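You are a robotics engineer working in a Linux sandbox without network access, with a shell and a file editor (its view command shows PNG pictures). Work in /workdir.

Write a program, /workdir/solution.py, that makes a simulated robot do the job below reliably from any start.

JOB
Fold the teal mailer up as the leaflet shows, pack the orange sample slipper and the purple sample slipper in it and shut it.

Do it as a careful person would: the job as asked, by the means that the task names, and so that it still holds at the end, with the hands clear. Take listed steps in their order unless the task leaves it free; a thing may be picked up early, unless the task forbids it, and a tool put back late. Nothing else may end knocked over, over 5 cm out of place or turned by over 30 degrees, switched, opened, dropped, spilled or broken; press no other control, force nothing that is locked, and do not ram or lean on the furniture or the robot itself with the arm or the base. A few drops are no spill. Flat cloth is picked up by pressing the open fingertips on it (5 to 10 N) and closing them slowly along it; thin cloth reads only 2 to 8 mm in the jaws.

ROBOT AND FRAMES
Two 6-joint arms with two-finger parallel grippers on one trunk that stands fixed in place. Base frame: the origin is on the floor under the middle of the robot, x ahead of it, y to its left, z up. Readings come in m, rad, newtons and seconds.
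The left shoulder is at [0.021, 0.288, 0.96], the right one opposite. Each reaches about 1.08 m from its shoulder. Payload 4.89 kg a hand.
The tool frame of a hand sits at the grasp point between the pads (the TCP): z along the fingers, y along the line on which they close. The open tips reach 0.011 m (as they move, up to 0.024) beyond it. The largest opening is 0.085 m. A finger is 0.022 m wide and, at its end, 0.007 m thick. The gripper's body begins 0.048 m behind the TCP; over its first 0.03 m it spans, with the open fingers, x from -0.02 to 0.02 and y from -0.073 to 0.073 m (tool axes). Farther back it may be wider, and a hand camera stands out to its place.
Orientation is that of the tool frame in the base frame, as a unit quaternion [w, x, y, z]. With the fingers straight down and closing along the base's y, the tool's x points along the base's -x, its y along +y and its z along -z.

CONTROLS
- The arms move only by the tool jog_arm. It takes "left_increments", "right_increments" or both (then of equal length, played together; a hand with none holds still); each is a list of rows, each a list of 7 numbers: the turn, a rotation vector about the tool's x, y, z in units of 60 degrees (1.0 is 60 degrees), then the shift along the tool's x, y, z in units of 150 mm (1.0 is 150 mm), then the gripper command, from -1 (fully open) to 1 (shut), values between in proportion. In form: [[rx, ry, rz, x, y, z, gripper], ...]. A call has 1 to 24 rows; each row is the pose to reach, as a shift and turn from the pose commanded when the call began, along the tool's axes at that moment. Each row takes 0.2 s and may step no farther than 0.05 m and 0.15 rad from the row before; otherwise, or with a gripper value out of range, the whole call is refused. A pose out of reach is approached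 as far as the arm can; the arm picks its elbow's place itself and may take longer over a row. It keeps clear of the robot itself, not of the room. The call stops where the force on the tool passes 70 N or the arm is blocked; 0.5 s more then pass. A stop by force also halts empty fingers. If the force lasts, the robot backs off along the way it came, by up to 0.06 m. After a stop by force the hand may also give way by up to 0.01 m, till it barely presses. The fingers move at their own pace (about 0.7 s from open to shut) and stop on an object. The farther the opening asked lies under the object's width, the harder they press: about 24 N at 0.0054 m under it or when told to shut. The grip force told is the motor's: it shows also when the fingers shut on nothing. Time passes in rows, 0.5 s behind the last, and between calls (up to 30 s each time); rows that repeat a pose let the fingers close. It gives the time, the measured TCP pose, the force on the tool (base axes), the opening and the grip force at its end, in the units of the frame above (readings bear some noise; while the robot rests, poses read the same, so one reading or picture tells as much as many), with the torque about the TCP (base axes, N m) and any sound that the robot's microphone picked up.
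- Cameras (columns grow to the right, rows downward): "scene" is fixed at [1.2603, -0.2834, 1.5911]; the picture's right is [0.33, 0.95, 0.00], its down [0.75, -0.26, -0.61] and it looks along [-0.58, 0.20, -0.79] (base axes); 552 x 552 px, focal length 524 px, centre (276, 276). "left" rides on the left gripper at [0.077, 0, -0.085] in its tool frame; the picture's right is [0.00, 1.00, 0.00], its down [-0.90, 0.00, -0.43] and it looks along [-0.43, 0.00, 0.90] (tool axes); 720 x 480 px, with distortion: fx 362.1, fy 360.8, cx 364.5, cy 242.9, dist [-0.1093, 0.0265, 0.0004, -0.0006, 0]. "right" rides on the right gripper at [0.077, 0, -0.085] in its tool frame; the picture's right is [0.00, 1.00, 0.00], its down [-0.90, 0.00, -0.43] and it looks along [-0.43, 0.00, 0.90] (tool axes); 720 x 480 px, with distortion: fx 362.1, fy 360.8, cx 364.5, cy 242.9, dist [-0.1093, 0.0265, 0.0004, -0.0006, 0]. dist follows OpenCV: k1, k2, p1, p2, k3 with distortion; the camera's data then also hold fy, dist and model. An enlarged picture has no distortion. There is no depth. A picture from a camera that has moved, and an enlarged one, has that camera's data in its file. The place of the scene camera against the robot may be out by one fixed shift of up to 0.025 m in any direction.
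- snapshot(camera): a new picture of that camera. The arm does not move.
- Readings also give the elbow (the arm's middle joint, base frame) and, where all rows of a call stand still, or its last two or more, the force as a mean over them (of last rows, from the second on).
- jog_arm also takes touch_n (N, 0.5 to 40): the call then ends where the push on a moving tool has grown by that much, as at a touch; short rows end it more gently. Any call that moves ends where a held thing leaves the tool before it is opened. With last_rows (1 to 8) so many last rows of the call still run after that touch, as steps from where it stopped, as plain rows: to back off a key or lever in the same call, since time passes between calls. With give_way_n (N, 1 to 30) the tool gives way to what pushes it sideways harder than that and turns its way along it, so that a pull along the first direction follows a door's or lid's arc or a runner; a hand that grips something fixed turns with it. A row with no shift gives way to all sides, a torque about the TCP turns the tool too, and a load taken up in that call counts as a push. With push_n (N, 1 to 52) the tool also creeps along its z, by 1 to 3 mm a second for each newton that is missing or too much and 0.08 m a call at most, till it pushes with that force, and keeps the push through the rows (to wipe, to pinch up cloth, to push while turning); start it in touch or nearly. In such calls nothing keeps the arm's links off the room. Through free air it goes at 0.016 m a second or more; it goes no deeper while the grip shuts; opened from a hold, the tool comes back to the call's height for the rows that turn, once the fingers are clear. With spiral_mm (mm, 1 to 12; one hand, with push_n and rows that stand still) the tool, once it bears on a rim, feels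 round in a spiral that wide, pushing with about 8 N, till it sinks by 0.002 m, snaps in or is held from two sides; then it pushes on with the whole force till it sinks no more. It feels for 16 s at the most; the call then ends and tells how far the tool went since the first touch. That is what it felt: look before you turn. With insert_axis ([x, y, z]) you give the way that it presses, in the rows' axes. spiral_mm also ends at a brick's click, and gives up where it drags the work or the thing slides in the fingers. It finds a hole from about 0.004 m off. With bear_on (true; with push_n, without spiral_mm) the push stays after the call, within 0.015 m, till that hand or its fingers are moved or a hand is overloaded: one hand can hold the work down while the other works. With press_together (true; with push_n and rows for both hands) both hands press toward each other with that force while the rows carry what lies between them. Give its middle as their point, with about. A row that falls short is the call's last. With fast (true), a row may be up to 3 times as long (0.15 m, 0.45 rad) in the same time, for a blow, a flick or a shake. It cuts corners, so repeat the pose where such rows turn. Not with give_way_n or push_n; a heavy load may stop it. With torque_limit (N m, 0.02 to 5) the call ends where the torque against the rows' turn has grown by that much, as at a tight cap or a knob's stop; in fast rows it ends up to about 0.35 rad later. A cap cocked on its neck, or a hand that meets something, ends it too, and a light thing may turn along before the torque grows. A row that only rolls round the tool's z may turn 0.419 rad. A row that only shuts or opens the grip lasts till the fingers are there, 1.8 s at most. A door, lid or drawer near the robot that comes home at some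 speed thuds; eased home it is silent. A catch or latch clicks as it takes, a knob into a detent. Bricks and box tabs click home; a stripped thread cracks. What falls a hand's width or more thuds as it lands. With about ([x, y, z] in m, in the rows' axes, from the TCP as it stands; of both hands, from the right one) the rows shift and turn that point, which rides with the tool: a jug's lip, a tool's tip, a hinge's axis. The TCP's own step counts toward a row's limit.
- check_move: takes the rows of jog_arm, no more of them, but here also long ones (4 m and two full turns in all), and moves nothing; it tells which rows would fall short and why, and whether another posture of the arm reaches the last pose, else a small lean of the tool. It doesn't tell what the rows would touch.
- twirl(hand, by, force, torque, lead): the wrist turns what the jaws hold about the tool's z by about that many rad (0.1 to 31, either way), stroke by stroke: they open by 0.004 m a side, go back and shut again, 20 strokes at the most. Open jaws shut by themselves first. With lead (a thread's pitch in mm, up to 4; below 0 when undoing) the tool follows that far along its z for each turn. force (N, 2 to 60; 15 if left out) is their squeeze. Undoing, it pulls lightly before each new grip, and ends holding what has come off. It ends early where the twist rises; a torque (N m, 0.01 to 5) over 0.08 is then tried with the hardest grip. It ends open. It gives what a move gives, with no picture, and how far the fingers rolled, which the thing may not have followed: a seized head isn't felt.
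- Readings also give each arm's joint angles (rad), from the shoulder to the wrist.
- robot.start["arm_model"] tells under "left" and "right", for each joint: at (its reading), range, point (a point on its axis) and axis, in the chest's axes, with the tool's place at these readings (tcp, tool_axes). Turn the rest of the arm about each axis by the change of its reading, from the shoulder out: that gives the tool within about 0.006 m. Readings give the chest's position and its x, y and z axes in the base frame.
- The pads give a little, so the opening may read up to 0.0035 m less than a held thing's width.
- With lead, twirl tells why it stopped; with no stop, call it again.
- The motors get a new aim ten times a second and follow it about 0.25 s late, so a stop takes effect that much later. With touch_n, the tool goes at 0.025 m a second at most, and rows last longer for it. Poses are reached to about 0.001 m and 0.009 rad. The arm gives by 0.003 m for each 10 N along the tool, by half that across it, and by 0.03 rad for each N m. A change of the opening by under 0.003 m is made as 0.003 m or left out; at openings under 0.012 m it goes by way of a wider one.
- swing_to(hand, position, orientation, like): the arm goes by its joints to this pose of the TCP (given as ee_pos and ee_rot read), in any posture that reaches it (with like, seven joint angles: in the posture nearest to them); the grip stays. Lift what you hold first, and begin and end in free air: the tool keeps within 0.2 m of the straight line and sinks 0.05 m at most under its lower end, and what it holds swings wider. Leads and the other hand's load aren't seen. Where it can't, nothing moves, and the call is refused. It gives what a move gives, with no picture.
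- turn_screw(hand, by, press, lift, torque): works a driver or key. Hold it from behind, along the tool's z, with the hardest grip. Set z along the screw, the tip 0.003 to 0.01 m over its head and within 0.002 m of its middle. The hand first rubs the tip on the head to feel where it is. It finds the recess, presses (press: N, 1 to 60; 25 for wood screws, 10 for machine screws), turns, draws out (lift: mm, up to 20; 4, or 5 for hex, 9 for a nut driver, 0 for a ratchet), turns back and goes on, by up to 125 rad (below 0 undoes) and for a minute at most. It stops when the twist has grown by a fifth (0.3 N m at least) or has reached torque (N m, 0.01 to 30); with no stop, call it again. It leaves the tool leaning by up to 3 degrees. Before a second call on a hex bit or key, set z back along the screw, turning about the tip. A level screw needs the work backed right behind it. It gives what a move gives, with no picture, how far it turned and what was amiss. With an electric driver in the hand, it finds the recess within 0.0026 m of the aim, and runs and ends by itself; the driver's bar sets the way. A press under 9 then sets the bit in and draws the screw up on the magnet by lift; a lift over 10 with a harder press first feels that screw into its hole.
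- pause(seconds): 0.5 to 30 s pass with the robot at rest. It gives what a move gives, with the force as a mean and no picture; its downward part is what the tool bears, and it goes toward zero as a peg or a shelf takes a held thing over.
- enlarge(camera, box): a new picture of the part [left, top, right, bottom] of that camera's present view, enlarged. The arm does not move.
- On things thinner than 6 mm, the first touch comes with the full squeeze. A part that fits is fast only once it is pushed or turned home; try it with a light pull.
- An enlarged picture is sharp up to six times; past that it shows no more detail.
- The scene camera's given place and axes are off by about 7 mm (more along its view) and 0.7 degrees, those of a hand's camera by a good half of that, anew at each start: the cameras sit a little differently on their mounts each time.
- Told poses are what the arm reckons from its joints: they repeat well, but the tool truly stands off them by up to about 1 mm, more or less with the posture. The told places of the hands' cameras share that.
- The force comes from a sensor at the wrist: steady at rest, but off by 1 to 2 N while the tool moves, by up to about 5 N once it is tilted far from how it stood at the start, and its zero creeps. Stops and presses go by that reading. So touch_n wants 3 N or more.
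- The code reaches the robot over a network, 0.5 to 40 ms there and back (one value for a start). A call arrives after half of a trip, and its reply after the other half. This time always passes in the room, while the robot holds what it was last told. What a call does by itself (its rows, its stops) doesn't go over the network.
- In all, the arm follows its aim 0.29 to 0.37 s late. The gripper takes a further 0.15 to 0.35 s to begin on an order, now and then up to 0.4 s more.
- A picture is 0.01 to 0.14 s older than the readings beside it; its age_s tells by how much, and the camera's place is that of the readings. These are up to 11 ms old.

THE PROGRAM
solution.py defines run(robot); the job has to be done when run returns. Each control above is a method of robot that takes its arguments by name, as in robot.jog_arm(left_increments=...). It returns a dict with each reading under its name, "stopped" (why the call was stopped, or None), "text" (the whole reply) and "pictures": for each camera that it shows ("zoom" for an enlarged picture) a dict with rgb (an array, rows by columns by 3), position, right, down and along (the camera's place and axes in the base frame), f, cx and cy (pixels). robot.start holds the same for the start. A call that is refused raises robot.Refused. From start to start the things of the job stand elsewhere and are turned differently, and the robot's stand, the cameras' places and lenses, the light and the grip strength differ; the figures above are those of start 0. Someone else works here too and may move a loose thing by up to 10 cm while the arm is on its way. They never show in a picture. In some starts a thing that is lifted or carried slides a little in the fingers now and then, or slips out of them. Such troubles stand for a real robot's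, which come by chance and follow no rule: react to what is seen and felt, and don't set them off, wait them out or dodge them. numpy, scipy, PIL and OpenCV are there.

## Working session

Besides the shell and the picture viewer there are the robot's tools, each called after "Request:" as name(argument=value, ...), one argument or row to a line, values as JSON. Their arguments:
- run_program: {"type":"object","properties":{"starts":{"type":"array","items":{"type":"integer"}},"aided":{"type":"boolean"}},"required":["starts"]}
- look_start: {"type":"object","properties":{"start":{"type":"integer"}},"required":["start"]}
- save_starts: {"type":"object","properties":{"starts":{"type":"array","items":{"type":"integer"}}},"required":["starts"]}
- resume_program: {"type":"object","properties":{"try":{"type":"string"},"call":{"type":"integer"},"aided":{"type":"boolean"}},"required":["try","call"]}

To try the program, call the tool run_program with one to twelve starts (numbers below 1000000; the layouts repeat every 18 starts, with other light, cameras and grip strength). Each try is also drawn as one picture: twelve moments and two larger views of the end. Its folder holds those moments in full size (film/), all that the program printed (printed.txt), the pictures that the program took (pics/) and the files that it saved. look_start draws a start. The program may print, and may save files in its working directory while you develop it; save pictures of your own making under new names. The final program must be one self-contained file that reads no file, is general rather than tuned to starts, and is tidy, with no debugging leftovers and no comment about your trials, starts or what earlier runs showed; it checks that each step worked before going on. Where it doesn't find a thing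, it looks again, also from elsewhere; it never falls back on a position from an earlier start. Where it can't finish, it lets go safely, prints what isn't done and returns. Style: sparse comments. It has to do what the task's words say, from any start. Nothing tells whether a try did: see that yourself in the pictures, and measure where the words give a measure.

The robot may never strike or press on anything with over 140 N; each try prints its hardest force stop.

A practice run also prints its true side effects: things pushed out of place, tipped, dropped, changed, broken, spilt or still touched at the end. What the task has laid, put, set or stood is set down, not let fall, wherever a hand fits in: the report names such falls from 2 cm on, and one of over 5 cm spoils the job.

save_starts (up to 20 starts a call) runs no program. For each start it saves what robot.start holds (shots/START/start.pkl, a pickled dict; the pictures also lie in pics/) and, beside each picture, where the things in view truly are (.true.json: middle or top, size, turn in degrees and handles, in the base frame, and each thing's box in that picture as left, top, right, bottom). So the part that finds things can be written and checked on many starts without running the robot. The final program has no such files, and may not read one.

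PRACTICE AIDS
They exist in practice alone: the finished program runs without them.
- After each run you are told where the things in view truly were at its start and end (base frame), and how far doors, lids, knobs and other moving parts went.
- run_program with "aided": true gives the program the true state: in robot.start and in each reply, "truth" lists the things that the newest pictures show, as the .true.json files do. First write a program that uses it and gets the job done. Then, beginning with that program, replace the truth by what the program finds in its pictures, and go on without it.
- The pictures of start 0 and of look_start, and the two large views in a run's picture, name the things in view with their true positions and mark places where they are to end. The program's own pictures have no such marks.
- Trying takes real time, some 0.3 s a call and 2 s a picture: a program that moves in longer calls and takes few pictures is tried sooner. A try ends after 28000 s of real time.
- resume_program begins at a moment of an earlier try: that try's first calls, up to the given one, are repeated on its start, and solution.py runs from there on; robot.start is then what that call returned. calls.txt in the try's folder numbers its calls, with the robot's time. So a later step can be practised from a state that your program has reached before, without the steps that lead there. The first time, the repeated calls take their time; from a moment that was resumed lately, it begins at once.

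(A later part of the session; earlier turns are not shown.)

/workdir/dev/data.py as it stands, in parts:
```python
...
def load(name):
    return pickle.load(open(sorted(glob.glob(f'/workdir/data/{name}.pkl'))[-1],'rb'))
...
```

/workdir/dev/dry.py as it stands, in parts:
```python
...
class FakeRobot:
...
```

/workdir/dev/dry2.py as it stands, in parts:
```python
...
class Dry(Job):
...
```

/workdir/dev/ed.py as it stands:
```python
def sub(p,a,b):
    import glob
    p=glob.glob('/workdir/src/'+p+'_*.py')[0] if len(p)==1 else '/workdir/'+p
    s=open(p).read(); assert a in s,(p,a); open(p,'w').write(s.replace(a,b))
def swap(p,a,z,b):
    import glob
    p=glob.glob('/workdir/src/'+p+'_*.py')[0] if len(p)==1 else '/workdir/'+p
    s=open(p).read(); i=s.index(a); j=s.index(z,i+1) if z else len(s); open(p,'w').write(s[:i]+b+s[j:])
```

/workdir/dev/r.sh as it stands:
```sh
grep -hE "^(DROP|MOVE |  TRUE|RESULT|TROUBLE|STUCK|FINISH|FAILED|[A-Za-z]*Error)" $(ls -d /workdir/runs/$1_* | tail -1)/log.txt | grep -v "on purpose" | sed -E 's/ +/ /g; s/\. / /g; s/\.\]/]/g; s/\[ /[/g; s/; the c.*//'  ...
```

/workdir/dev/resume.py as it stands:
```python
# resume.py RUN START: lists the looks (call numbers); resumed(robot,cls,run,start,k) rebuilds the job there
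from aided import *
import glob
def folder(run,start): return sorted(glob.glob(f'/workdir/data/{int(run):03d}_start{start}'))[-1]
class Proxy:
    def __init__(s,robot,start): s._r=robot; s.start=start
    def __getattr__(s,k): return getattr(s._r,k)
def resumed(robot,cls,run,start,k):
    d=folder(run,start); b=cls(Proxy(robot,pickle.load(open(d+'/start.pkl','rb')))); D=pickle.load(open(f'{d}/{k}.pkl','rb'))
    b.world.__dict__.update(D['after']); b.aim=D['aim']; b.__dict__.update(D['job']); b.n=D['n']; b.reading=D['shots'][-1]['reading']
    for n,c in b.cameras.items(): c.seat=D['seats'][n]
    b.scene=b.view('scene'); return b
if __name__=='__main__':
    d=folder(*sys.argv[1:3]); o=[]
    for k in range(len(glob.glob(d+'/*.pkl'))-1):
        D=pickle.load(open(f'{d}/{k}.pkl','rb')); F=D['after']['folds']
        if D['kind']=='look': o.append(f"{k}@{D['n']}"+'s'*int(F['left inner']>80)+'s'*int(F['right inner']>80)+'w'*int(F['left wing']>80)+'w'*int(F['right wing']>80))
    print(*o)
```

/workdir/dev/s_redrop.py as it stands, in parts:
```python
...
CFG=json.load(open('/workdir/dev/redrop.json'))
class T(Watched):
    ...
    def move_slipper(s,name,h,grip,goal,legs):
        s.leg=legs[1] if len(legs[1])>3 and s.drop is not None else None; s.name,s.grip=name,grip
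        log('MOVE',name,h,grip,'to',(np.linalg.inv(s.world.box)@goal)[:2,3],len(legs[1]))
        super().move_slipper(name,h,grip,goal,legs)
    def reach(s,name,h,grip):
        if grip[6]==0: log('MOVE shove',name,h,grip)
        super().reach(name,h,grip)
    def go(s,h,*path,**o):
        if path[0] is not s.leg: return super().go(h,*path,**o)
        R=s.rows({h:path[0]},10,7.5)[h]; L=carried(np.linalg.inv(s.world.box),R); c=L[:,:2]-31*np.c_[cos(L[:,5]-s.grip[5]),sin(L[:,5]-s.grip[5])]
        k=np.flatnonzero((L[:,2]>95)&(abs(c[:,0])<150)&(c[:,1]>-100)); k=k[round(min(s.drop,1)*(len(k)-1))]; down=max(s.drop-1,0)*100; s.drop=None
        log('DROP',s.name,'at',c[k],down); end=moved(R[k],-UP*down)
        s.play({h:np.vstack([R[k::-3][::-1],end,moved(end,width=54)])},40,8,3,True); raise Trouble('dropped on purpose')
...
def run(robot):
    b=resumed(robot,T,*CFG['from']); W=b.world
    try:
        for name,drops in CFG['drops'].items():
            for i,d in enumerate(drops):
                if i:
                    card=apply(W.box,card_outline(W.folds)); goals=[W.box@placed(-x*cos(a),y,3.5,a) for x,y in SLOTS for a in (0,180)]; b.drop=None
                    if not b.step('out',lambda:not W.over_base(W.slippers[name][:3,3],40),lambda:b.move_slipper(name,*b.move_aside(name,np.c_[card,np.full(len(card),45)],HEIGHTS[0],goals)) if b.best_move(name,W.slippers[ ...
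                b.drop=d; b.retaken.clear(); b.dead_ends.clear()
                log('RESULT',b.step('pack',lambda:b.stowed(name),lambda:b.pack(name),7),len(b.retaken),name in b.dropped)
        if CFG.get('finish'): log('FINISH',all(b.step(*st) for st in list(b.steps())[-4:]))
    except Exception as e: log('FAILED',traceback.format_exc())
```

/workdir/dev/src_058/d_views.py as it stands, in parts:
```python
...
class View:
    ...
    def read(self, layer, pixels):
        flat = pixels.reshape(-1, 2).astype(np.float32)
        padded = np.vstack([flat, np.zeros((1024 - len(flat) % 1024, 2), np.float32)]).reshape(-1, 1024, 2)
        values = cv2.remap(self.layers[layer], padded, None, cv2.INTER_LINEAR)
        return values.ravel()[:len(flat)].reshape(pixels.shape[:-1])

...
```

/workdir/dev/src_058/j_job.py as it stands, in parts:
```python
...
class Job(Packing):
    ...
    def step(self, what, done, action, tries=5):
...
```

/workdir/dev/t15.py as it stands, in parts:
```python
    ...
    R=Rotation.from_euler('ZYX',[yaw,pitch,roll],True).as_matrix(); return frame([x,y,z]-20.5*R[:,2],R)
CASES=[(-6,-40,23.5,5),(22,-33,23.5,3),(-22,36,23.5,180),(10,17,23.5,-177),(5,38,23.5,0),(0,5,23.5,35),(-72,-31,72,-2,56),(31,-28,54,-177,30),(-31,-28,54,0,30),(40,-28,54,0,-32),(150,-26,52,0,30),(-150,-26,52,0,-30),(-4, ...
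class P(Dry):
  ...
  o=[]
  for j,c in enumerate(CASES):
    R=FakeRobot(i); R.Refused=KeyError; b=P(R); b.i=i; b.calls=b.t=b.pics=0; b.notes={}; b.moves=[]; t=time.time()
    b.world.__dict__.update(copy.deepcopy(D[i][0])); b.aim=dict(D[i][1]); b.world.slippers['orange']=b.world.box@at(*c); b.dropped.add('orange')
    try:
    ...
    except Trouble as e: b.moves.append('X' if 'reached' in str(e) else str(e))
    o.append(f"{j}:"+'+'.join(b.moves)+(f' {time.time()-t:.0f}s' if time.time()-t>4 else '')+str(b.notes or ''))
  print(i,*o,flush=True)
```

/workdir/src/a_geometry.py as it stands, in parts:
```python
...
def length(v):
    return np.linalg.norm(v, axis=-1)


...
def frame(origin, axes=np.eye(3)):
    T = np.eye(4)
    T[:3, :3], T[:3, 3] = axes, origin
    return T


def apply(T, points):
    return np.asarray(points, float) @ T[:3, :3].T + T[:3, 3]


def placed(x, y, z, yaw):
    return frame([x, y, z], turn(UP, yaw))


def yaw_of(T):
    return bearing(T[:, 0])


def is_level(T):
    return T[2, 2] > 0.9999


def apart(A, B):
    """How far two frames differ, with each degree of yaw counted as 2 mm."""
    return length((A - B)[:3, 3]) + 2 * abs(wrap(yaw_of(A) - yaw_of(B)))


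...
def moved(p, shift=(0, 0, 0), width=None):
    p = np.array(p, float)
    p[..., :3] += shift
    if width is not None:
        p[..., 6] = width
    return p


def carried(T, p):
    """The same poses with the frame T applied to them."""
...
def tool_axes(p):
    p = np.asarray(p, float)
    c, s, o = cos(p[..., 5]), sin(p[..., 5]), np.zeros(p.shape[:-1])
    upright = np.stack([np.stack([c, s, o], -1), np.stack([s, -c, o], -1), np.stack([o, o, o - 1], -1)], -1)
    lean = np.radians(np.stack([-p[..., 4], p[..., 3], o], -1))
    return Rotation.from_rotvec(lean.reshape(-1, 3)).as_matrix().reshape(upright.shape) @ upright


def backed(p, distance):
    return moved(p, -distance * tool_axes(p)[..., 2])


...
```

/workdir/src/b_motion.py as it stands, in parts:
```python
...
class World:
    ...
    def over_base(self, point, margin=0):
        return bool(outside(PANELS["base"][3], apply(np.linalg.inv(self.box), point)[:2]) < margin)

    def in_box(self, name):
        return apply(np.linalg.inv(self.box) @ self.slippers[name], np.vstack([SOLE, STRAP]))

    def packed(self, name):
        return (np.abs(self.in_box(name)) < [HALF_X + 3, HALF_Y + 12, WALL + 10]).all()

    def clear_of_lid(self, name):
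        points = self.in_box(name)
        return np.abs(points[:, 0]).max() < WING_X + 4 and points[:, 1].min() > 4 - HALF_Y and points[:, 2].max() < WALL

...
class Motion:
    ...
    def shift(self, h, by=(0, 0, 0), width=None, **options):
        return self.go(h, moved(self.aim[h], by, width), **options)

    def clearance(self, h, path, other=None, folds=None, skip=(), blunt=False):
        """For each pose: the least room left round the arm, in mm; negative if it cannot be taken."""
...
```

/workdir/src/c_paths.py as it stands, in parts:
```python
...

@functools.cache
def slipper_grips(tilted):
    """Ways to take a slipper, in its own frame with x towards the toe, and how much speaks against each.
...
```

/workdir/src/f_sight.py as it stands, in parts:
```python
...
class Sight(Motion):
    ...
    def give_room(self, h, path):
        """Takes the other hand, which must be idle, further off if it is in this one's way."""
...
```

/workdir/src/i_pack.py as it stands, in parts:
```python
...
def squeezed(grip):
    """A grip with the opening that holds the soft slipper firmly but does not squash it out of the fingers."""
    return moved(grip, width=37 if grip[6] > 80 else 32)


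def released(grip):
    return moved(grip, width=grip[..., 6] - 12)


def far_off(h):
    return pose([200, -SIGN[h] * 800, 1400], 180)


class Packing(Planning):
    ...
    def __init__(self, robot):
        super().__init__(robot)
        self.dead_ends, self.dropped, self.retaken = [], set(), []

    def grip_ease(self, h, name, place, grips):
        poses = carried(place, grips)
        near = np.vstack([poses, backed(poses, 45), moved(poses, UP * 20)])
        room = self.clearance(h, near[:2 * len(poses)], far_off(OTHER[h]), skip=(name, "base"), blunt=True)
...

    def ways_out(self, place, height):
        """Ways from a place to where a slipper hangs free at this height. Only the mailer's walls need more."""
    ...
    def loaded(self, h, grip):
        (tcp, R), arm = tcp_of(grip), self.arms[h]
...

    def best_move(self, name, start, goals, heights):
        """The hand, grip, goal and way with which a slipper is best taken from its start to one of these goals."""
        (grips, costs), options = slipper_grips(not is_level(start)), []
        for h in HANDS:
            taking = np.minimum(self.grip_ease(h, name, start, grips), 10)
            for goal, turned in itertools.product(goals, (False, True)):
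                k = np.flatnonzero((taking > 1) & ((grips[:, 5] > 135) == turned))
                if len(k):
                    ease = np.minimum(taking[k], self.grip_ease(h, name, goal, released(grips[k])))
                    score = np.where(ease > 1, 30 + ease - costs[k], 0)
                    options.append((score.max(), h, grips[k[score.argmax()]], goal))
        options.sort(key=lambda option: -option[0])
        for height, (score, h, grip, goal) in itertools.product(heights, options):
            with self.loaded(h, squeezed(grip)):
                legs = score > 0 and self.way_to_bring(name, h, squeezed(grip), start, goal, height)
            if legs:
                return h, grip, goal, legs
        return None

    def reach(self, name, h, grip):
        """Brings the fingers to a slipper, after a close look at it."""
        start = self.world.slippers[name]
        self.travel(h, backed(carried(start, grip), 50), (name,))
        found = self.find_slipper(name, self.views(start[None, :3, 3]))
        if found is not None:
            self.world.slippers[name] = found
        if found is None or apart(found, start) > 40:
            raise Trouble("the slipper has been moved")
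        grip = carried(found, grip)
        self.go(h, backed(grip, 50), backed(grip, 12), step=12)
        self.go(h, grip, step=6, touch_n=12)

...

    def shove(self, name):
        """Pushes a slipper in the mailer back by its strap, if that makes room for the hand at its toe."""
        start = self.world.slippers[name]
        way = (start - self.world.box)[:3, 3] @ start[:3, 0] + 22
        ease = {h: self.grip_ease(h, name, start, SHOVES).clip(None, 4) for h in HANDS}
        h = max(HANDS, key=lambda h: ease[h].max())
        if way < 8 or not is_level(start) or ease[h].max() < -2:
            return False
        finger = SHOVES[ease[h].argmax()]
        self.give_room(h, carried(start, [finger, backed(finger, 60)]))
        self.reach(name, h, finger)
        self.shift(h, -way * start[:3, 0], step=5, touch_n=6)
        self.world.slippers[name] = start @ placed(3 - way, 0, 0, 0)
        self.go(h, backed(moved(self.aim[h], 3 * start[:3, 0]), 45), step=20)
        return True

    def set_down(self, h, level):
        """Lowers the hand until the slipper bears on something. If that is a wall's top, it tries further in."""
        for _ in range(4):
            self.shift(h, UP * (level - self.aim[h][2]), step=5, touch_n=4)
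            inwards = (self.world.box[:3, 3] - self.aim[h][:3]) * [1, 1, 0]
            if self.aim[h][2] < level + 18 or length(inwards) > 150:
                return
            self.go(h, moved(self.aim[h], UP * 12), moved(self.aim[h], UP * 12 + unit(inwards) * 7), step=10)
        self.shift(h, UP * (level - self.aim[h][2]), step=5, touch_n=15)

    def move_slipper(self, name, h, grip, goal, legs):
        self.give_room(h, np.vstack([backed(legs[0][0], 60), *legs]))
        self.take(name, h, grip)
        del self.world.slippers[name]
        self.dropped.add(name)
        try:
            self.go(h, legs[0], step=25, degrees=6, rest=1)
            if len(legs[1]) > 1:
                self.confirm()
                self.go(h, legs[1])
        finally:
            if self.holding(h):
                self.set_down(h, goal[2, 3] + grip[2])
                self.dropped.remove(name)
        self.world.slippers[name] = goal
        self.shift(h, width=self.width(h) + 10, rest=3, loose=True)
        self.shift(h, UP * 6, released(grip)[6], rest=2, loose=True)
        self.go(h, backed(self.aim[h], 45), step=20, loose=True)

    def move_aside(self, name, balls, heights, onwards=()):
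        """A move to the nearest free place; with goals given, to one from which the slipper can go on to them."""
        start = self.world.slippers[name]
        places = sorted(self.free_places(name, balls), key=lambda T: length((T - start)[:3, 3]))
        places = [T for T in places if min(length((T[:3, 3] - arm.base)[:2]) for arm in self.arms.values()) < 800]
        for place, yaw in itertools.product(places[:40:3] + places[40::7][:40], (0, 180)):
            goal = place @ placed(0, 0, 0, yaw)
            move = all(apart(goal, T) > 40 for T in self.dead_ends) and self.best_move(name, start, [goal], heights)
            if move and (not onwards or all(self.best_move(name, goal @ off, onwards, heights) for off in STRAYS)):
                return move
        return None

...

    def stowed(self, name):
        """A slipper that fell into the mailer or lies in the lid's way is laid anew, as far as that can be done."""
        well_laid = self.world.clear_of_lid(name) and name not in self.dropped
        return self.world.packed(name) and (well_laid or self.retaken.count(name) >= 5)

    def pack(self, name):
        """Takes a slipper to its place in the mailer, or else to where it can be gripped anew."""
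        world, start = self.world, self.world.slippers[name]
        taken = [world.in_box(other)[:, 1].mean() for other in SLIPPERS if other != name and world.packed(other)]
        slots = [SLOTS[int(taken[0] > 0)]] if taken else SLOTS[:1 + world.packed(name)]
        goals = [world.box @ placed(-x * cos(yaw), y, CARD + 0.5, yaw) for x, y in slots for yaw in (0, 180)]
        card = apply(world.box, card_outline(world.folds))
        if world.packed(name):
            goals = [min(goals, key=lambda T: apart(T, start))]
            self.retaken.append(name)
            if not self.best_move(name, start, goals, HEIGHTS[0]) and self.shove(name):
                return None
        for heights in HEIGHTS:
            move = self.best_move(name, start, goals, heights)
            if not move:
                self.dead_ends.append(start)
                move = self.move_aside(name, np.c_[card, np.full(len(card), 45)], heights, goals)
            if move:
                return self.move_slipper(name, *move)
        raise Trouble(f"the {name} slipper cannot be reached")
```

```bash
cd /workdir && cat > dev/a.py <<'EOF'
from ed import *
swap('i',"    def shove(self","    def set_down",'''    def shove(self, name):
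        """Opens the jaws between a slipper's strap and the mailer's wall, if that makes room for a grip."""
        start = self.world.slippers[name]
        way = (start - self.world.box)[:3, 3] @ start[:3, 0] + 22
        ease = {h: self.grip_ease(h, name, start, SHOVES).clip(None, 4) for h in HANDS}
        h = max(HANDS, key=lambda h: ease[h].max())
        if way < 5 or not is_level(start) or ease[h].max() < -2:
            return False
        finger = SHOVES[ease[h].argmax()]
        self.give_room(h, carried(start, [finger, backed(finger, 60)]))
        self.reach(name, h, finger)
        across = tool_axes(self.aim[h])[:, 1]
        spread = across * 41 / (across @ start[:3, 0])
        self.shift(h, spread / 2 - way * start[:3, 0], length(spread), step=3, rest=3, loose=True)
        self.world.slippers[name] = start @ placed(3 - way, 0, 0, 0)
        self.go(h, backed(self.aim[h], 45), step=20, loose=True)
        return True

''')
EOF
cd dev && python3 a.py && echo '{"from":[56,41,21],"drops":{"orange":[0.55,0.35,0.15],"purple":[1.0,0.7,0.4]},"finish":true}' > redrop.json && python3 - <<'EOF'
import re
s=open('s_redrop.py').read()
a=s.index("                    if not b.step('out'"); z=s.index("\n",a)
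s=s[:a]+"""                    def out():
                        m=b.move_aside(name,np.c_[card,np.full(len(card),45)],HEIGHTS[0],goals) if b.best_move(name,W.slippers[name],goals,HEIGHTS[0]) else None
                        return b.move_slipper(name,*m) if m else b.shove(name)
                    if not b.step('out',lambda:not W.over_base(W.slippers[name][:3,3],40),out,4): return log('STUCK')"""+s[z:]
open('s_redrop.py','w').write(s)
EOF
cat > t16.py <<'EOF'
# where in the box the standard grip fits
from dry2 import *
D=pickle.load(open('packstate.pkl','rb'))
i=5; R=FakeRobot(i); b=Dry(R); b.world.__dict__.update(copy.deepcopy(D[i][0])); b.aim=dict(D[i][1]); G=slipper_grips(False)[0]
for yaw in (0,180,10):
  for y in (-38,-34,-31,-25,0,25,32,38):
    print(yaw,y,[round(max(b.grip_ease(h,'orange',b.world.box@placed(x*np.sign(cos(yaw)),y,3.5,yaw),G).max() for h in HANDS),1) for x in (-21,-19,-17,-15,-12,-8)])
EOF
python3 t16.py
```

```text
0 -38 [np.float64(10.1), np.float64(8.1), np.float64(6.1), np.float64(4.1), np.float64(1.6), np.float64(1.6)]
0 -34 [np.float64(10.1), np.float64(8.1), np.float64(6.1), np.float64(4.1), np.float64(1.1), np.float64(-1.5)]
0 -31 [np.float64(10.1), np.float64(8.1), np.float64(6.1), np.float64(4.1), np.float64(1.2), np.float64(-0.2)]
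0 -25 [np.float64(10.1), np.float64(8.2), np.float64(6.2), np.float64(4.2), np.float64(1.3), np.float64(-2.6)]
0 0 [np.float64(10.4), np.float64(8.4), np.float64(6.4), np.float64(4.5), np.float64(1.5), np.float64(-2.4)]
0 25 [np.float64(10.4), np.float64(8.4), np.float64(6.4), np.float64(4.5), np.float64(1.5), np.float64(-2.4)]
0 32 [np.float64(10.3), np.float64(8.4), np.float64(6.4), np.float64(4.5), np.float64(1.5), np.float64(-2.4)]
0 38 [np.float64(8.9), np.float64(8.3), np.float64(6.3), np.float64(4.3), np.float64(1.5), np.float64(-2.4)]
180 -38 [np.float64(10.1), np.float64(8.1), np.float64(6.1), np.float64(4.1), np.float64(1.6), np.float64(1.6)]
180 -34 [np.float64(10.1), np.float64(8.1), np.float64(6.1), np.float64(4.1), np.float64(1.1), np.float64(-1.5)]
180 -31 [np.float64(10.1), np.float64(8.1), np.float64(6.1), np.float64(4.1), np.float64(1.2), np.float64(-0.2)]
180 -25 [np.float64(10.1), np.float64(8.2), np.float64(6.2), np.float64(4.2), np.float64(1.3), np.float64(-2.6)]
180 0 [np.float64(10.4), np.float64(8.4), np.float64(6.4), np.float64(4.5), np.float64(1.5), np.float64(-2.4)]
180 25 [np.float64(10.4), np.float64(8.4), np.float64(6.4), np.float64(4.5), np.float64(1.5), np.float64(-2.4)]
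180 32 [np.float64(10.3), np.float64(8.4), np.float64(6.4), np.float64(4.5), np.float64(1.5), np.float64(-2.4)]
180 38 [np.float64(8.9), np.float64(8.3), np.float64(6.3), np.float64(4.3), np.float64(1.5), np.float64(-2.4)]
10 -38 [np.float64(11.8), np.float64(10.2), np.float64(8.2), np.float64(6.2), np.float64(3.2), np.float64(2.9)]
10 -34 [np.float64(11.5), np.float64(9.5), np.float64(7.8), np.float64(6.2), np.float64(3.2), np.float64(1.8)]
10 -31 [np.float64(11.5), np.float64(9.5), np.float64(7.5), np.float64(5.5), np.float64(3.2), np.float64(-0.5)]
10 -25 [np.float64(11.5), np.float64(9.5), np.float64(7.5), np.float64(5.5), np.float64(2.5), np.float64(-1.2)]
10 0 [np.float64(10.1), np.float64(8.1), np.float64(6.1), np.float64(4.1), np.float64(1.6), np.float64(-2.2)]
10 25 [np.float64(8.3), np.float64(6.3), np.float64(4.9), np.float64(2.9), np.float64(-0.1), np.float64(-4.0)]
10 32 [np.float64(7.5), np.float64(6.3), np.float64(4.3), np.float64(2.3), np.float64(-0.7), np.float64(-4.1)]
10 38 [np.float64(3.0), np.float64(3.0), np.float64(3.0), np.float64(2.3), np.float64(-0.7), np.float64(-4.7)]
```

```bash
cd /workdir/dev && cat > t16.py <<'EOF'
from dry2 import *
for k in (2,5,6,7,8):
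    D=pickle.load(open(f'../data/061_start41/{k}.pkl','rb'))
    R=FakeRobot(5); b=Dry(R); b.world.__dict__.update(D['after']); b.aim=dict(D['aim']); G=slipper_grips(False)[0]; W=b.world; S=W.slippers['orange']
    goals=[W.box@placed(-x*cos(a),y,3.5,a) for x,y in SLOTS for a in (0,180)]
    print(k,D['kind'],(np.linalg.inv(W.box)@S)[:3,3],[float(b.grip_ease(h,'orange',S,G).max().round(1)) for h in HANDS],bool(b.best_move('orange',S,goals,HEIGHTS[0])),{n:round(v) for n,v in W.folds.items() if 'ear' not in n})
EOF
python3 t16.py
```

```text
2 look [-11.9 -24.2   3. ] [0.9, 0.9] False {'base': 0, 'front': 91, 'back': 91, 'lid': 0, 'tuck': 2, 'right wing': 2, 'right wall': 91, 'right strip': 90, 'right inner': 90, 'left wing': 0, 'left wall': 90, 'left strip': 90, 'left inner': 90}
5 look [ -7.  -31.    3.5] [-0.4, -0.4] False {'base': 0, 'front': 89, 'back': 91, 'lid': 0, 'tuck': 2, 'right wing': 2, 'right wall': 91, 'right strip': 90, 'right inner': 90, 'left wing': 1, 'left wall': 90, 'left strip': 90, 'left inner': 90}
6 look [-13.  -31.    3.5] [1.7, 1.7] True {'base': 0, 'front': 89, 'back': 90, 'lid': 1, 'tuck': 2, 'right wing': 2, 'right wall': 91, 'right strip': 90, 'right inner': 90, 'left wing': 0, 'left wall': 90, 'left strip': 90, 'left inner': 90}
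7 look [-16.6 -30.9   3.5] [5.2, 5.2] True {'base': 0, 'front': 89, 'back': 91, 'lid': 0, 'tuck': 2, 'right wing': 2, 'right wall': 91, 'right strip': 90, 'right inner': 90, 'left wing': 0, 'left wall': 90, 'left strip': 90, 'left inner': 90}
8 look [-16.6 -30.9   3.5] [5.2, 5.2] True {'base': 0, 'front': 89, 'back': 91, 'lid': 0, 'tuck': 2, 'right wing': 2, 'right wall': 91, 'right strip': 90, 'right inner': 90, 'left wing': 0, 'left wall': 90, 'left strip': 90, 'left inner': 90}
```

```bash
cd /workdir/dev && python3 - <<'EOF'
s=open('s_redrop.py').read()
s=s.replace("                    def out():\n","                    def out():\n                        goals=[W.box@placed(-x*cos(a),y,3.5,a) for x,y in SLOTS for a in (0,180)]\n")
open('s_redrop.py','w').write(s)
EOF
```

```text
(no output)
```

Request:
resume_program(
  try="056_start41",
  call=320,
  aided=true,
)

```text
start 41: the program ran to its end; ended at 917 s after 134 calls; force stops 0; side effects: gift sample orange was dropped, not set down; orange sample slipper was let fall 8 cm into its place; picture: runs/062_start41/film.png
truly, at the start (base frame, m): teal mailer middle [0.745, 0.02, 0.741], turned -24.0 degrees; orange sample slipper middle [0.413, 0.004, 0.761], turned -38.0 degrees; teal mailer inside top [0.747, 0.023, 0.743], turned -24.0 degrees; purple sample slipper middle [1.035, 0.071, 0.761], turned -174.0 degrees; mailer leaflet middle [0.748, 0.515, 0.873], turned 0.0 degrees; teal mailer front wall middle [0.705, -0.072, 0.741], turned to 0.0 degrees (shut 90.0, open 0.0); teal mailer left lid wing middle [0.721, 0.249, 0.741], turned to 0.0 degrees (shut 90.0, open 0.0); teal mailer left front ear middle [0.588, -0.02, 0.741], turned to -0.0 degrees (shut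 90.0, open 0.0); teal mailer left back ear middle [0.667, 0.161, 0.741], turned to 0.0 degrees (shut 90.0, open 0.0); teal mailer right front ear middle [0.823, -0.122, 0.741], turned to -0.0 degrees (shut 90.0, open 0.0); teal mailer left inner wall middle [0.557, 0.102, 0.741], turned to 0.0 degrees (shut 90.0, open 0.0); teal mailer left wall top middle [0.59, 0.088, 0.741], turned to 0.0 degrees (shut 90.0, open 0.0); teal mailer left outer wall middle [0.623, 0.073, 0.741], turned to 0.0 degrees (shut 90.0, open 0.0); teal mailer lid middle [0.824, 0.202, 0.741], turned to -0.0 degrees (shut 90.0, open 0.0); teal mailer tuck flap middle [0.862, 0.289, 0.741], turned to -0.0 degrees (shut 90.0, open 0.0); teal mailer right outer wall middle [0.867, -0.034, 0.741], turned to 0.0 degrees (shut 90.0, open 0.0)
truly, at the end (base frame, m): teal mailer middle [0.508, 0.004, 0.741], turned -92.0 degrees; orange sample slipper middle [0.481, 0.013, 0.768], turned 21.0 degrees; teal mailer inside top [0.512, 0.003, 0.743], turned -92.0 degrees; purple sample slipper middle [1.035, 0.071, 0.761], turned -174.0 degrees; teal mailer tuck flap middle [0.572, 0.001, 0.967], turned to 1.1 degrees (shut 90.0, open 0.0); teal mailer right lid wing middle [0.569, -0.113, 0.874], turned to 1.2 degrees (shut 90.0, open 0.0); teal mailer left lid wing middle [0.578, 0.115, 0.874], turned to 0.2 degrees (shut 90.0, open 0.0); teal mailer right wall top middle [0.504, -0.094, 0.807], turned to 87.0 degrees (shut 90.0, open 0.0); teal mailer lid middle [0.574, 0.001, 0.872], turned to 0.7 degrees (shut 90.0, open 0.0); teal mailer left wall top middle [0.511, 0.101, 0.807], turned to 84.6 degrees (shut 90.0, open 0.0); teal mailer right outer wall middle [0.504, -0.097, 0.774], turned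 to 89.6 degrees (shut 90.0, open 0.0); teal mailer right inner wall middle [0.504, -0.09, 0.775], turned to 92.3 degrees (shut 90.0, open 0.0); teal mailer left outer wall middle [0.511, 0.105, 0.774], turned to 89.6 degrees (shut 90.0, open 0.0); teal mailer left inner wall middle [0.511, 0.097, 0.775], turned to 94.7 degrees (shut 90.0, open 0.0); teal mailer right back ear middle [0.541, -0.095, 0.773], turned to 89.6 degrees (shut 90.0, open 0.0); teal mailer front wall middle [0.44, 0.006, 0.774], turned to 89.4 degrees (shut 90.0, open 0.0)
truly, parts that move: teal mailer front wall turns from 90 (shut) to 0 (open) degrees: 0 at the start, 0 to 89.4 on the way, 89.4 at the end; teal mailer left lid wing turns from 90 (shut) to 0 (open) degrees: 0 at the start, 0 to 0.2 on the way, 0.2 at the end; teal mailer left front ear turns from 90 (shut) to 0 (open) degrees: -0 at the start, -0 to 89.6 on the way, 89.6 at the end; teal mailer left back ear turns from 90 (shut) to 0 (open) degrees: 0 at the start, 0 to 0 on the way, 0 at the end; teal mailer right front ear turns from 90 (shut) to 0 (open) degrees: -0 at the start, -0 to 89.6 on the way, 89.6 at the end; teal mailer left inner wall turns from 90 (shut) to 0 (open) degrees: 0 at the start, 0 to 94.7 on the way, 94.7 at the end; teal mailer left wall top turns from 90 (shut) to 0 (open) degrees: 0 at the start, 0 to 84.7 on the way, 84.6 at the end; teal mailer left outer wall turns from 90 (shut) to 0 (open) degrees: 0 at the start, 0 to 89.6 on the way, 89.6 at the end
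pack: dropped on purpose
pack: dropped on purpose
pack: the orange slipper cannot be reached
pack: the orange slipper cannot be reached
pack: the orange slipper cannot be reached
pack: the orange slipper cannot be reached
pack: the orange slipper cannot be reached
```

```bash
cd /workdir; bash dev/r.sh 062
```

```text
MOVE orange left [31 0 20.1 8 -20 270 64 ] to [-16 32] 6
DROP orange at [-45.8 -26 ] 0
 TRUE2 [-22 -36 25] -4 tilt 0 seen [-23 -37 24] [-3 0 0] box [505 3]
MOVE orange left [31 0 17.8 8 5 270 64 ] to [-12 -29] 1
 TRUE4 [-7 -26 25] -1 tilt 0 seen [-8 -27 24] [-2 0 0] box [503 3]
RESULT True 1 False
MOVE shove orange left [66 0 16 -20 0 270 0]
 TRUE5 [-22 -26 25] -3 tilt 0 seen [-23 -27 24] [-3 0 0] box [506 2]
MOVE orange left [31 0 17 8 0 270 64] to [-17.2 -170.2] 1
 TRUE7 [-19 -172 22] -179 tilt 0 seen [-18 -172 20] [-180 0 0] box [508 4]
MOVE orange left [31 0 20.1 8 -20 270 64 ] to [-16 32] 4
DROP orange at [-13.1 -44.9] 0
 TRUE10 [-8 -27 29] -157 tilt 97 seen [-8 -29 30] [-7 -5 -105] box [508 4]
TROUBLE pack Trouble('the orange slipper cannot be reached') pack
 TRUE11 [-8 -27 29] -157 tilt 97 seen [-8 -29 31] [-7 -5 -102] box [508 4]
TROUBLE pack Trouble('the orange slipper cannot be reached') pack
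 TRUE12 [-8 -27 29] -157 tilt 97 seen [-8 -29 31] [-7 -5 -102] box [508 4]
TROUBLE pack Trouble('the orange slipper cannot be reached') pack
 TRUE13 [-8 -27 29] -157 tilt 97 seen [-8 -29 31] [-7 -5 -102] box [508 4]
TROUBLE pack Trouble('the orange slipper cannot be reached') pack
 TRUE14 [-8 -27 29] -157 tilt 97 seen [-8 -29 31] [-7 -5 -102] box [508 4]
TROUBLE pack Trouble('the orange slipper cannot be reached') pack
 TRUE15 [-8 -27 29] -157 tilt 97 seen [-8 -29 31] [-7 -5 -102] box [508 4]
RESULT True 5 True
 TRUE16 [-8 -27 29] -157 tilt 97 seen [-8 -29 31] [-7 -5 -102] box [508 4]
 TRUE17 [-8 -27 29] -157 tilt 97 seen [-8 -29 31] [-7 -5 -102] box [508 4]
 TRUE18 [-8 -27 29] -157 tilt 97 seen [-8 -29 31] [-7 -5 -102] box [508 4]
 TRUE19 [-8 -27 29] -157 tilt 97 seen [-8 -29 31] [-7 -5 -102] box [508 4]
STUCK
```

```bash
cd /workdir && cat > dev/a.py <<'EOF'
from ed import *
swap('c',"@functools.cache\ndef slipper_grips",None,'''def on_side(T):
    """1 or -1 for a slipper that lies on its side with the strap to its left or right, and else 0."""
    return -int(T[2, 1] / 0.85)


def footing(T):
    """The frame in which a slipper's grips are given: its own, or a level one under it if it lies on its side."""
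    return placed(*apply(T, UP * 20) - UP * 27, yaw_of(T)) if on_side(T) else T


@functools.cache
def slipper_grips(tilted, side):
    """Ways to take a slipper, with x towards the toe, and how much speaks against each.
    Only a grip along the strap fits into the mailer. One across the sole turns the slipper square by itself."""
    grips, straps = [], [(17, 8, 64, 0)] + [(14, 0, 60, 12)] * tilted
    for lean, camera in itertools.product((-56, -48, *range(-40, 41, 5), 48, 56), (0, 180)):
        if side:
            grips += [[-22, -12 * side, 29, lean, roll * side, camera, 30, abs(lean) / 5 + abs(roll - 8) / 2]
                      for roll in (-4, 8, 20)]
            continue
        for z, pitch, width, cost in straps:
            grips.append([31, 0, z + 9 * abs(sin(lean)), pitch, lean, camera + 90, width, cost + abs(lean) / 10])
        sole = np.r_[0, 0, 3 + 11 * abs(sin(lean)), lean, 0, camera, 82]
        for (x, cost), twist in itertools.product(((-20, 4), (-42, 5), (25, 6)), (0, -18, 18)):
            if lean % 10 != 5:
                grips.append([*carried(placed(x, 0, 0, twist), sole), cost + abs(lean) / 10 + abs(twist) / 4])
    return np.array(grips)[:, :7], np.array(grips)[:, 7]
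''')
sub('i',"width=37 if grip[6] > 80 else 32","width=np.interp(grip[6], [30, 60, 64, 82], [9, 32, 32, 37])")
sub('i',"    return moved(grip, width=grip[..., 6] - 12)","    return moved(grip, width=np.maximum(grip[..., 6] - 12, 26))")
sub('i',"""        (grips, costs), options = slipper_grips(not is_level(start)), []
""","""        grips, costs = slipper_grips(not is_level(start), on_side(start))
        start, options = footing(start), []
""")
sub('i',"backed(carried(start, grip), 50), (name,))","backed(carried(footing(start), grip), 50), (name,))")
sub('i',"if found is None or apart(found, start) > 40:","if found is None or apart(found, start) > 40 or on_side(found) != on_side(start):")
sub('i',"grip = carried(found, grip)","grip = carried(footing(found), grip)")
sub('i',"        del self.world.slippers[name]\n","        start = self.world.slippers.pop(name)\n")
sub('i',"self.world.slippers[name] = goal\n","self.world.slippers[name] = goal @ np.linalg.inv(footing(start)) @ start\n")
sub('dev/t15.py',"(-4,-49,32,0,0,-90)","(-8,-29,30,-7,-5,-103),(-4,-42,30,0,0,-100)")
sub('dev/t15.py',"+str(b.notes or ''))","+str({k:v for k,v in b.notes.items() if not ('slipper' in k and k[:5] in ('reach','shove'))} or ''))")
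EOF
cd dev && python3 a.py && timeout 550 python3 t15.py 0 9; python3 resume.py 62 41; grep -n "def tumbled" -A28 ../src/e_fit.py
```

```text
0 0:SHl-20,0+l31,8,0^22 1:SHl-30,0+l31,8,0^22 2:SHl-30,30+l31,8,25^21 3:l31,8,35^21 4:SHl-20,-30+l31,8,-25^21 5:SHl-20,-15+l31,8,-15^21 6:r-20,-48,0^97+l31,8,-25^85 5s{'travel<reach r slipper': -1} 7:l31,0,0^85+l31,8,-20^85 8:r31,0,-20^85 9:l31,8,-25^98 10:r31,8,0^85+l31,8,-20^85 11:l31,8,-25^98 12:l-22,0,8^85+l-22,0,8^20+l-22,0,8^20 6s 13:X 15s 14:l31,8,-25^85 15:l-22,0,-8^20+l-22,0,-8^20+l-22,0,-8^20 5s
9 0:SHl-20,0+l31,8,0^22 1:SHl-30,0+l31,8,0^22 2:SHl-30,30+l31,8,25^21 3:l31,8,35^21 4:SHl-20,-30+l31,8,-25^21 5:SHl-20,-15+l31,8,-15^21 6:r-20,-20,0^99+l31,8,25^85 10s 7:l31,0,10^85+l31,8,25^85 4s 8:l31,0,-20^85 9:l31,8,-25^98 10:r31,8,-25^85 11:l31,8,-25^98 12:l-22,0,8^85+r-22,5,8^20+r-22,10,8^20 4s 13:X 16s 14:l31,8,-25^85 15:l-22,0,-8^20+l-22,-15,-8^20+r-22,-5,-8^20 5s
2@343ss 4@373ss 5@385ss 7@406ss 10@427ss 11@430ss 12@433ss 13@436ss 14@439ss 15@442ss 16@445ss 17@448ss 18@451ss 19@454ss
273:    def tumbled(self):
274-        angles = grid(np.arange(0, 360, 30), np.arange(-60, 61, 30), np.arange(0, 360, 90)).reshape(-1, 3)
275-        poses = [frame(self.spot - 18 * R[:, 2], R) for R in Rotation.from_euler("ZYX", angles, True).as_matrix()]
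276-        for count, steps in ((40, (10,)), (20, (6, 3)), (5, (3, 1.5, 1))):
277-            poses = [climb(self.score, T, steps, 50, False) for T in sorted(poses, key=self.score)[-count:]]
278-        return self.match(max(poses, key=self.score))
```

```bash
cd /workdir && cat > dev/a.py <<'EOF'
from ed import *
sub('c',"[[-22, -12 * side, 29, lean,","[[-20, -11 * side, 34, lean,")
sub('dev/t15.py',"  for j,c in enumerate(CASES):\n","  for j,c in list(enumerate(CASES))[int(os.environ.get('FROM',0)):]:\n")
sub('dev/t15.py',"from dry2 import *\n","from dry2 import *\nimport os\n")
EOF
cd dev && python3 a.py && FROM=12 timeout 550 python3 t15.py 0 9 14
```

```text
0 12:l-20,0,8^22 13:X 18s 14:l31,8,-25^85 15:l-20,0,-8^20+l-20,0,-8^20+l-20,0,-8^20 6s
9 12:l-20,0,8^22 13:X 16s 14:l31,8,-25^85 15:l-20,0,-8^20+l-20,-15,-8^20+r-20,-5,-8^20 5s
14 12:l-20,0,8^22 13:X 16s 14:l31,8,-25^85 15:l-20,0,-8^20+l-20,0,-20^20+l-20,0,-20^20 4s
```

```bash
cd /workdir && cat > dev/a.py <<'EOF'
from ed import *
sub('c',"@functools.cache\ndef slipper_grips",'''def brought(T, goal):
    return goal @ np.linalg.inv(footing(T)) @ T


@functools.cache
def slipper_grips''')
sub('i',"goal @ np.linalg.inv(footing(start)) @ start","brought(start, goal)")
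swap('i',"            if move and (not onwards","                return move","""            if move and (not onwards or all(self.best_move(name, brought(start, goal @ off), onwards, heights)
                                            for off in STRAYS)):
""")
EOF
cd dev && python3 a.py && FROM=15 timeout 550 python3 t15.py 0 9 14; echo '{"from":[62,41,10],"drops":{"orange":[null,0.35]},"dropped":["orange"],"finish":false}' > redrop.json; python3 - <<'EOF'
s=open('s_redrop.py').read()
s=s.replace("W=b.world\n","W=b.world; b.dropped|=set(CFG.get('dropped',[])); b.leg=None\n")
open('s_redrop.py','w').write(s)
EOF
grep -n "'job'\|job=" aided.py devtools.py | cut -c1-250; tail -3 ../runs/062_start41/calls.txt | cut -c1-150
```

```text
0 15:X 153s
9 15:X 121s
14 15:X 130s
aided.py:44:            'job':{k:getattr(s,k) for k in ('todo','place','first_place','last_seen')}},open(f'{s.dir}/{s.k}.pkl','wb')); s.shots=[]; s.k+=1; FITS.clear()
452 916.5 s snapshot
453 916.6 s snapshot
454 916.7 s enlarge
```

```bash
cd /workdir/dev && cat > t16.py <<'EOF'
from dry2 import *
D=pickle.load(open('packstate.pkl','rb'))
i=0; R=FakeRobot(i); b=Dry(R); b.world.__dict__.update(copy.deepcopy(D[i][0])); b.aim=dict(D[i][1]); W=b.world
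def at(x,y,z,yaw,pitch=0,roll=0):
    R=Rotation.from_euler('ZYX',[yaw,pitch,roll],True).as_matrix(); return frame([x,y,z]-20.5*R[:,2],R)
S=W.box@at(0,-130,28,0,0,90); W.slippers['orange']=S; G=slipper_grips(True,on_side(S))[0]
print((np.linalg.inv(W.box)@footing(S))[:3,3],[b.grip_ease(h,'orange',footing(S),G).max() for h in HANDS])
for x,y in SLOTS:
  for a in (0,180):
    g=W.box@placed(-x*cos(a),y,3.5,a); print(y,a,[b.grip_ease(h,'orange',g,released(G)).max().round(1) for h in HANDS],[np.minimum(b.grip_ease(h,'orange',footing(S),G),b.grip_ease(h,'orange',g,released(G))).max().round(1) for h in HANDS],bool(b.best_move('orange',S,[g],HEIGHTS[0])))
grip=G[(G[:,3]==0)&(G[:,4]==-8)][1]; g=W.box@placed(-12,-29,3.5,0)
with b.loaded('left',squeezed(grip)):
  for way in b.ways_out(g,20)[:3]:
    P=np.array([carried(T,squeezed(grip)) for T in way]); print(b.clearance('left',P,far_off('right'),skip=('orange',)))
EOF
python3 t16.py | sed 's/np.float64//g'
```

```text
[   0.  -129.5    1. ] [(28.304504833455404), (28.304504833455404)]
32 0 [(-7.5), (-10.0)] [(-7.5), (-10.0)] False
32 180 [(-10.0), (-10.0)] [(-10.0), (-10.0)] False
-29 0 [(7.1), (7.1)] [(7.1), (7.1)] True
-29 180 [(1.7), (1.7)] [(1.7), (1.7)] True
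[23.9 20.9 43.6 20. ]
[23.9 20.9  3.8  0.6]
[23.9 20.9 35.6 20. ]
```

```bash
cd /workdir && cat > dev/a.py <<'EOF'
from ed import *
sub('i',"""        slots = [SLOTS[int(taken[0] > 0)]] if taken else SLOTS[:1 + world.packed(name)]
""","""        slots = [SLOTS[int(taken[0] > 0)]] if taken else SLOTS if world.packed(name) or on_side(start) else SLOTS[:1]
""")
EOF
cd dev && python3 a.py && FROM=15 timeout 550 python3 t15.py 0 9 14
```

```text
0 15:l-20,0,-8^85
9 15:l-20,0,-8^85
14 15:l-20,0,-8^85
```

Request:
resume_program(
  try="062_start41",
  call=427,
  aided=true,
)

```text
start 41: the program ran to its end; ended at 928 s after 91 calls; force stops 0; side effects: gift sample orange was dropped, not set down; orange sample slipper was let fall 8 cm into its place; picture: runs/063_start41/film.png
truly, at the start (base frame, m): teal mailer middle [0.745, 0.02, 0.741], turned -24.0 degrees; orange sample slipper middle [0.413, 0.004, 0.761], turned -38.0 degrees; teal mailer inside top [0.747, 0.023, 0.743], turned -24.0 degrees; purple sample slipper middle [1.035, 0.071, 0.761], turned -174.0 degrees; mailer leaflet middle [0.748, 0.515, 0.873], turned 0.0 degrees; teal mailer front wall middle [0.705, -0.072, 0.741], turned to 0.0 degrees (shut 90.0, open 0.0); teal mailer left lid wing middle [0.721, 0.249, 0.741], turned to 0.0 degrees (shut 90.0, open 0.0); teal mailer left front ear middle [0.588, -0.02, 0.741], turned to -0.0 degrees (shut 90.0, open 0.0); teal mailer left back ear middle [0.667, 0.161, 0.741], turned to 0.0 degrees (shut 90.0, open 0.0); teal mailer right front ear middle [0.823, -0.122, 0.741], turned to -0.0 degrees (shut 90.0, open 0.0); teal mailer left inner wall middle [0.557, 0.102, 0.741], turned to 0.0 degrees (shut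 90.0, open 0.0); teal mailer left wall top middle [0.59, 0.088, 0.741], turned to 0.0 degrees (shut 90.0, open 0.0); teal mailer left outer wall middle [0.623, 0.073, 0.741], turned to 0.0 degrees (shut 90.0, open 0.0); teal mailer lid middle [0.824, 0.202, 0.741], turned to -0.0 degrees (shut 90.0, open 0.0); teal mailer tuck flap middle [0.862, 0.289, 0.741], turned to -0.0 degrees (shut 90.0, open 0.0); teal mailer right outer wall middle [0.867, -0.034, 0.741], turned to 0.0 degrees (shut 90.0, open 0.0)
truly, at the end (base frame, m): teal mailer middle [0.504, 0.006, 0.741], turned -95.0 degrees; orange sample slipper middle [0.478, 0.001, 0.764], turned -6.0 degrees; teal mailer inside top [0.508, 0.005, 0.743], turned -95.0 degrees; purple sample slipper middle [1.035, 0.071, 0.761], turned -174.0 degrees; teal mailer tuck flap middle [0.569, 0.0, 0.967], turned to 1.1 degrees (shut 90.0, open 0.0); teal mailer right lid wing middle [0.561, -0.113, 0.874], turned to 1.2 degrees (shut 90.0, open 0.0); teal mailer left lid wing middle [0.58, 0.113, 0.874], turned to 0.2 degrees (shut 90.0, open 0.0); teal mailer right wall top middle [0.496, -0.092, 0.807], turned to 86.3 degrees (shut 90.0, open 0.0); teal mailer lid middle [0.571, 0.0, 0.872], turned to 0.5 degrees (shut 90.0, open 0.0); teal mailer left wall top middle [0.513, 0.103, 0.807], turned to 84.7 degrees (shut 90.0, open 0.0); teal mailer right outer wall middle [0.496, -0.095, 0.774], turned to 89.6 degrees (shut 90.0, open 0.0); teal mailer right inner wall middle [0.497, -0.088, 0.775], turned to 93.0 degrees (shut 90.0, open 0.0); teal mailer left outer wall middle [0.513, 0.106, 0.774], turned to 89.6 degrees (shut 90.0, open 0.0); teal mailer left inner wall middle [0.512, 0.099, 0.775], turned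 to 94.6 degrees (shut 90.0, open 0.0); teal mailer right back ear middle [0.533, -0.095, 0.773], turned to 89.6 degrees (shut 90.0, open 0.0); teal mailer front wall middle [0.437, 0.011, 0.774], turned to 89.4 degrees (shut 90.0, open 0.0)
truly, parts that move: teal mailer front wall turns from 90 (shut) to 0 (open) degrees: 0 at the start, 0 to 89.4 on the way, 89.4 at the end; teal mailer left lid wing turns from 90 (shut) to 0 (open) degrees: 0 at the start, 0 to 0.2 on the way, 0.2 at the end; teal mailer left front ear turns from 90 (shut) to 0 (open) degrees: -0 at the start, -0 to 89.6 on the way, 89.6 at the end; teal mailer left back ear turns from 90 (shut) to 0 (open) degrees: 0 at the start, 0 to 89.6 on the way, 89.6 at the end; teal mailer right front ear turns from 90 (shut) to 0 (open) degrees: -0 at the start, -0 to 89.6 on the way, 89.6 at the end; teal mailer left inner wall turns from 90 (shut) to 0 (open) degrees: 0 at the start, 0 to 94.7 on the way, 94.6 at the end; teal mailer left wall top turns from 90 (shut) to 0 (open) degrees: 0 at the start, 0 to 84.7 on the way, 84.7 at the end; teal mailer left outer wall turns from 90 (shut) to 0 (open) degrees: 0 at the start, 0 to 89.6 on the way, 89.6 at the end
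pack: the orange slipper cannot be reached
pack: dropped on purpose
```

```bash
cd /workdir; bash dev/r.sh 063
```

```text
TROUBLE pack Trouble('the orange slipper cannot be reached') pack
 TRUE0 [-8 -27 29] -157 tilt 97 seen [-8 -29 31] [-7 -5 -102] box [508 4]
MOVE orange left [-20 -11 34 0 8 0 30] to [-12 -29] 1
 TRUE2 [-13 -26 29] -150 tilt 97 seen [-12 -28 34] [-0 -2 -100] box [508 4]
RESULT True 2 False
MOVE orange left [-20 -11 34 0 8 0 30] to [-15 -171.8] 1
 TRUE4 [-13 -172 27] 89 tilt 90 seen [-14 -172 26] [179 -5 -93] box [508 4]
MOVE orange left [-20 -11 34 0 8 0 30] to [12 -29] 4
DROP orange at [57.5 -62.3] 0
 TRUE7 [7 -32 25] 178 tilt 0 seen [9 -32 24] [178 0 0] box [508 4]
MOVE shove orange left [66 0 16 -20 0 90 0]
 TRUE8 [23 -30 25] 178 tilt 0 seen [24 -31 24] [177 0 0] box [505 7]
MOVE orange left [31 0 17 8 0 90 64] to [12 -29] 1
 TRUE10 [7 -26 25] 179 tilt 0 seen [8 -27 24] [178 0 0] box [505 6]
RESULT True 2 False
```

```bash
cd /workdir && cat > dev/a.py <<'EOF'
from ed import *
sub('i',"self.dead_ends, self.dropped, self.retaken = [], set(), []","self.dead_ends, self.retaken = [], []")
sub('i',"        self.dropped.add(name)\n","")
sub('i',"                self.dropped.remove(name)\n","")
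swap('i',"    def stowed(self","    def pack(self",'''    def stowed(self, name):
        """A slipper that lies in the way of the lid or of the other one is laid anew, as far as that can be done."""
        world = self.world
        leaves_room = abs(world.in_box(name)[:, 1].mean()) > 21 or all(map(world.packed, SLIPPERS))
        return world.packed(name) and (world.clear_of_lid(name) and leaves_room or self.retaken.count(name) >= 4)

''')
sub('dev/s_redrop.py'," b.dropped|=set(CFG.get('dropped',[]));","")
sub('dev/s_redrop.py',",name in b.dropped","")
sub('dev/t15.py',"; b.dropped.add('orange')","")
EOF
cd dev && python3 a.py; echo '{"from":[56,41,21],"drops":{"orange":[0.35],"purple":[0.3]},"finish":true}' > redrop.json
```

```text
(no output)
```

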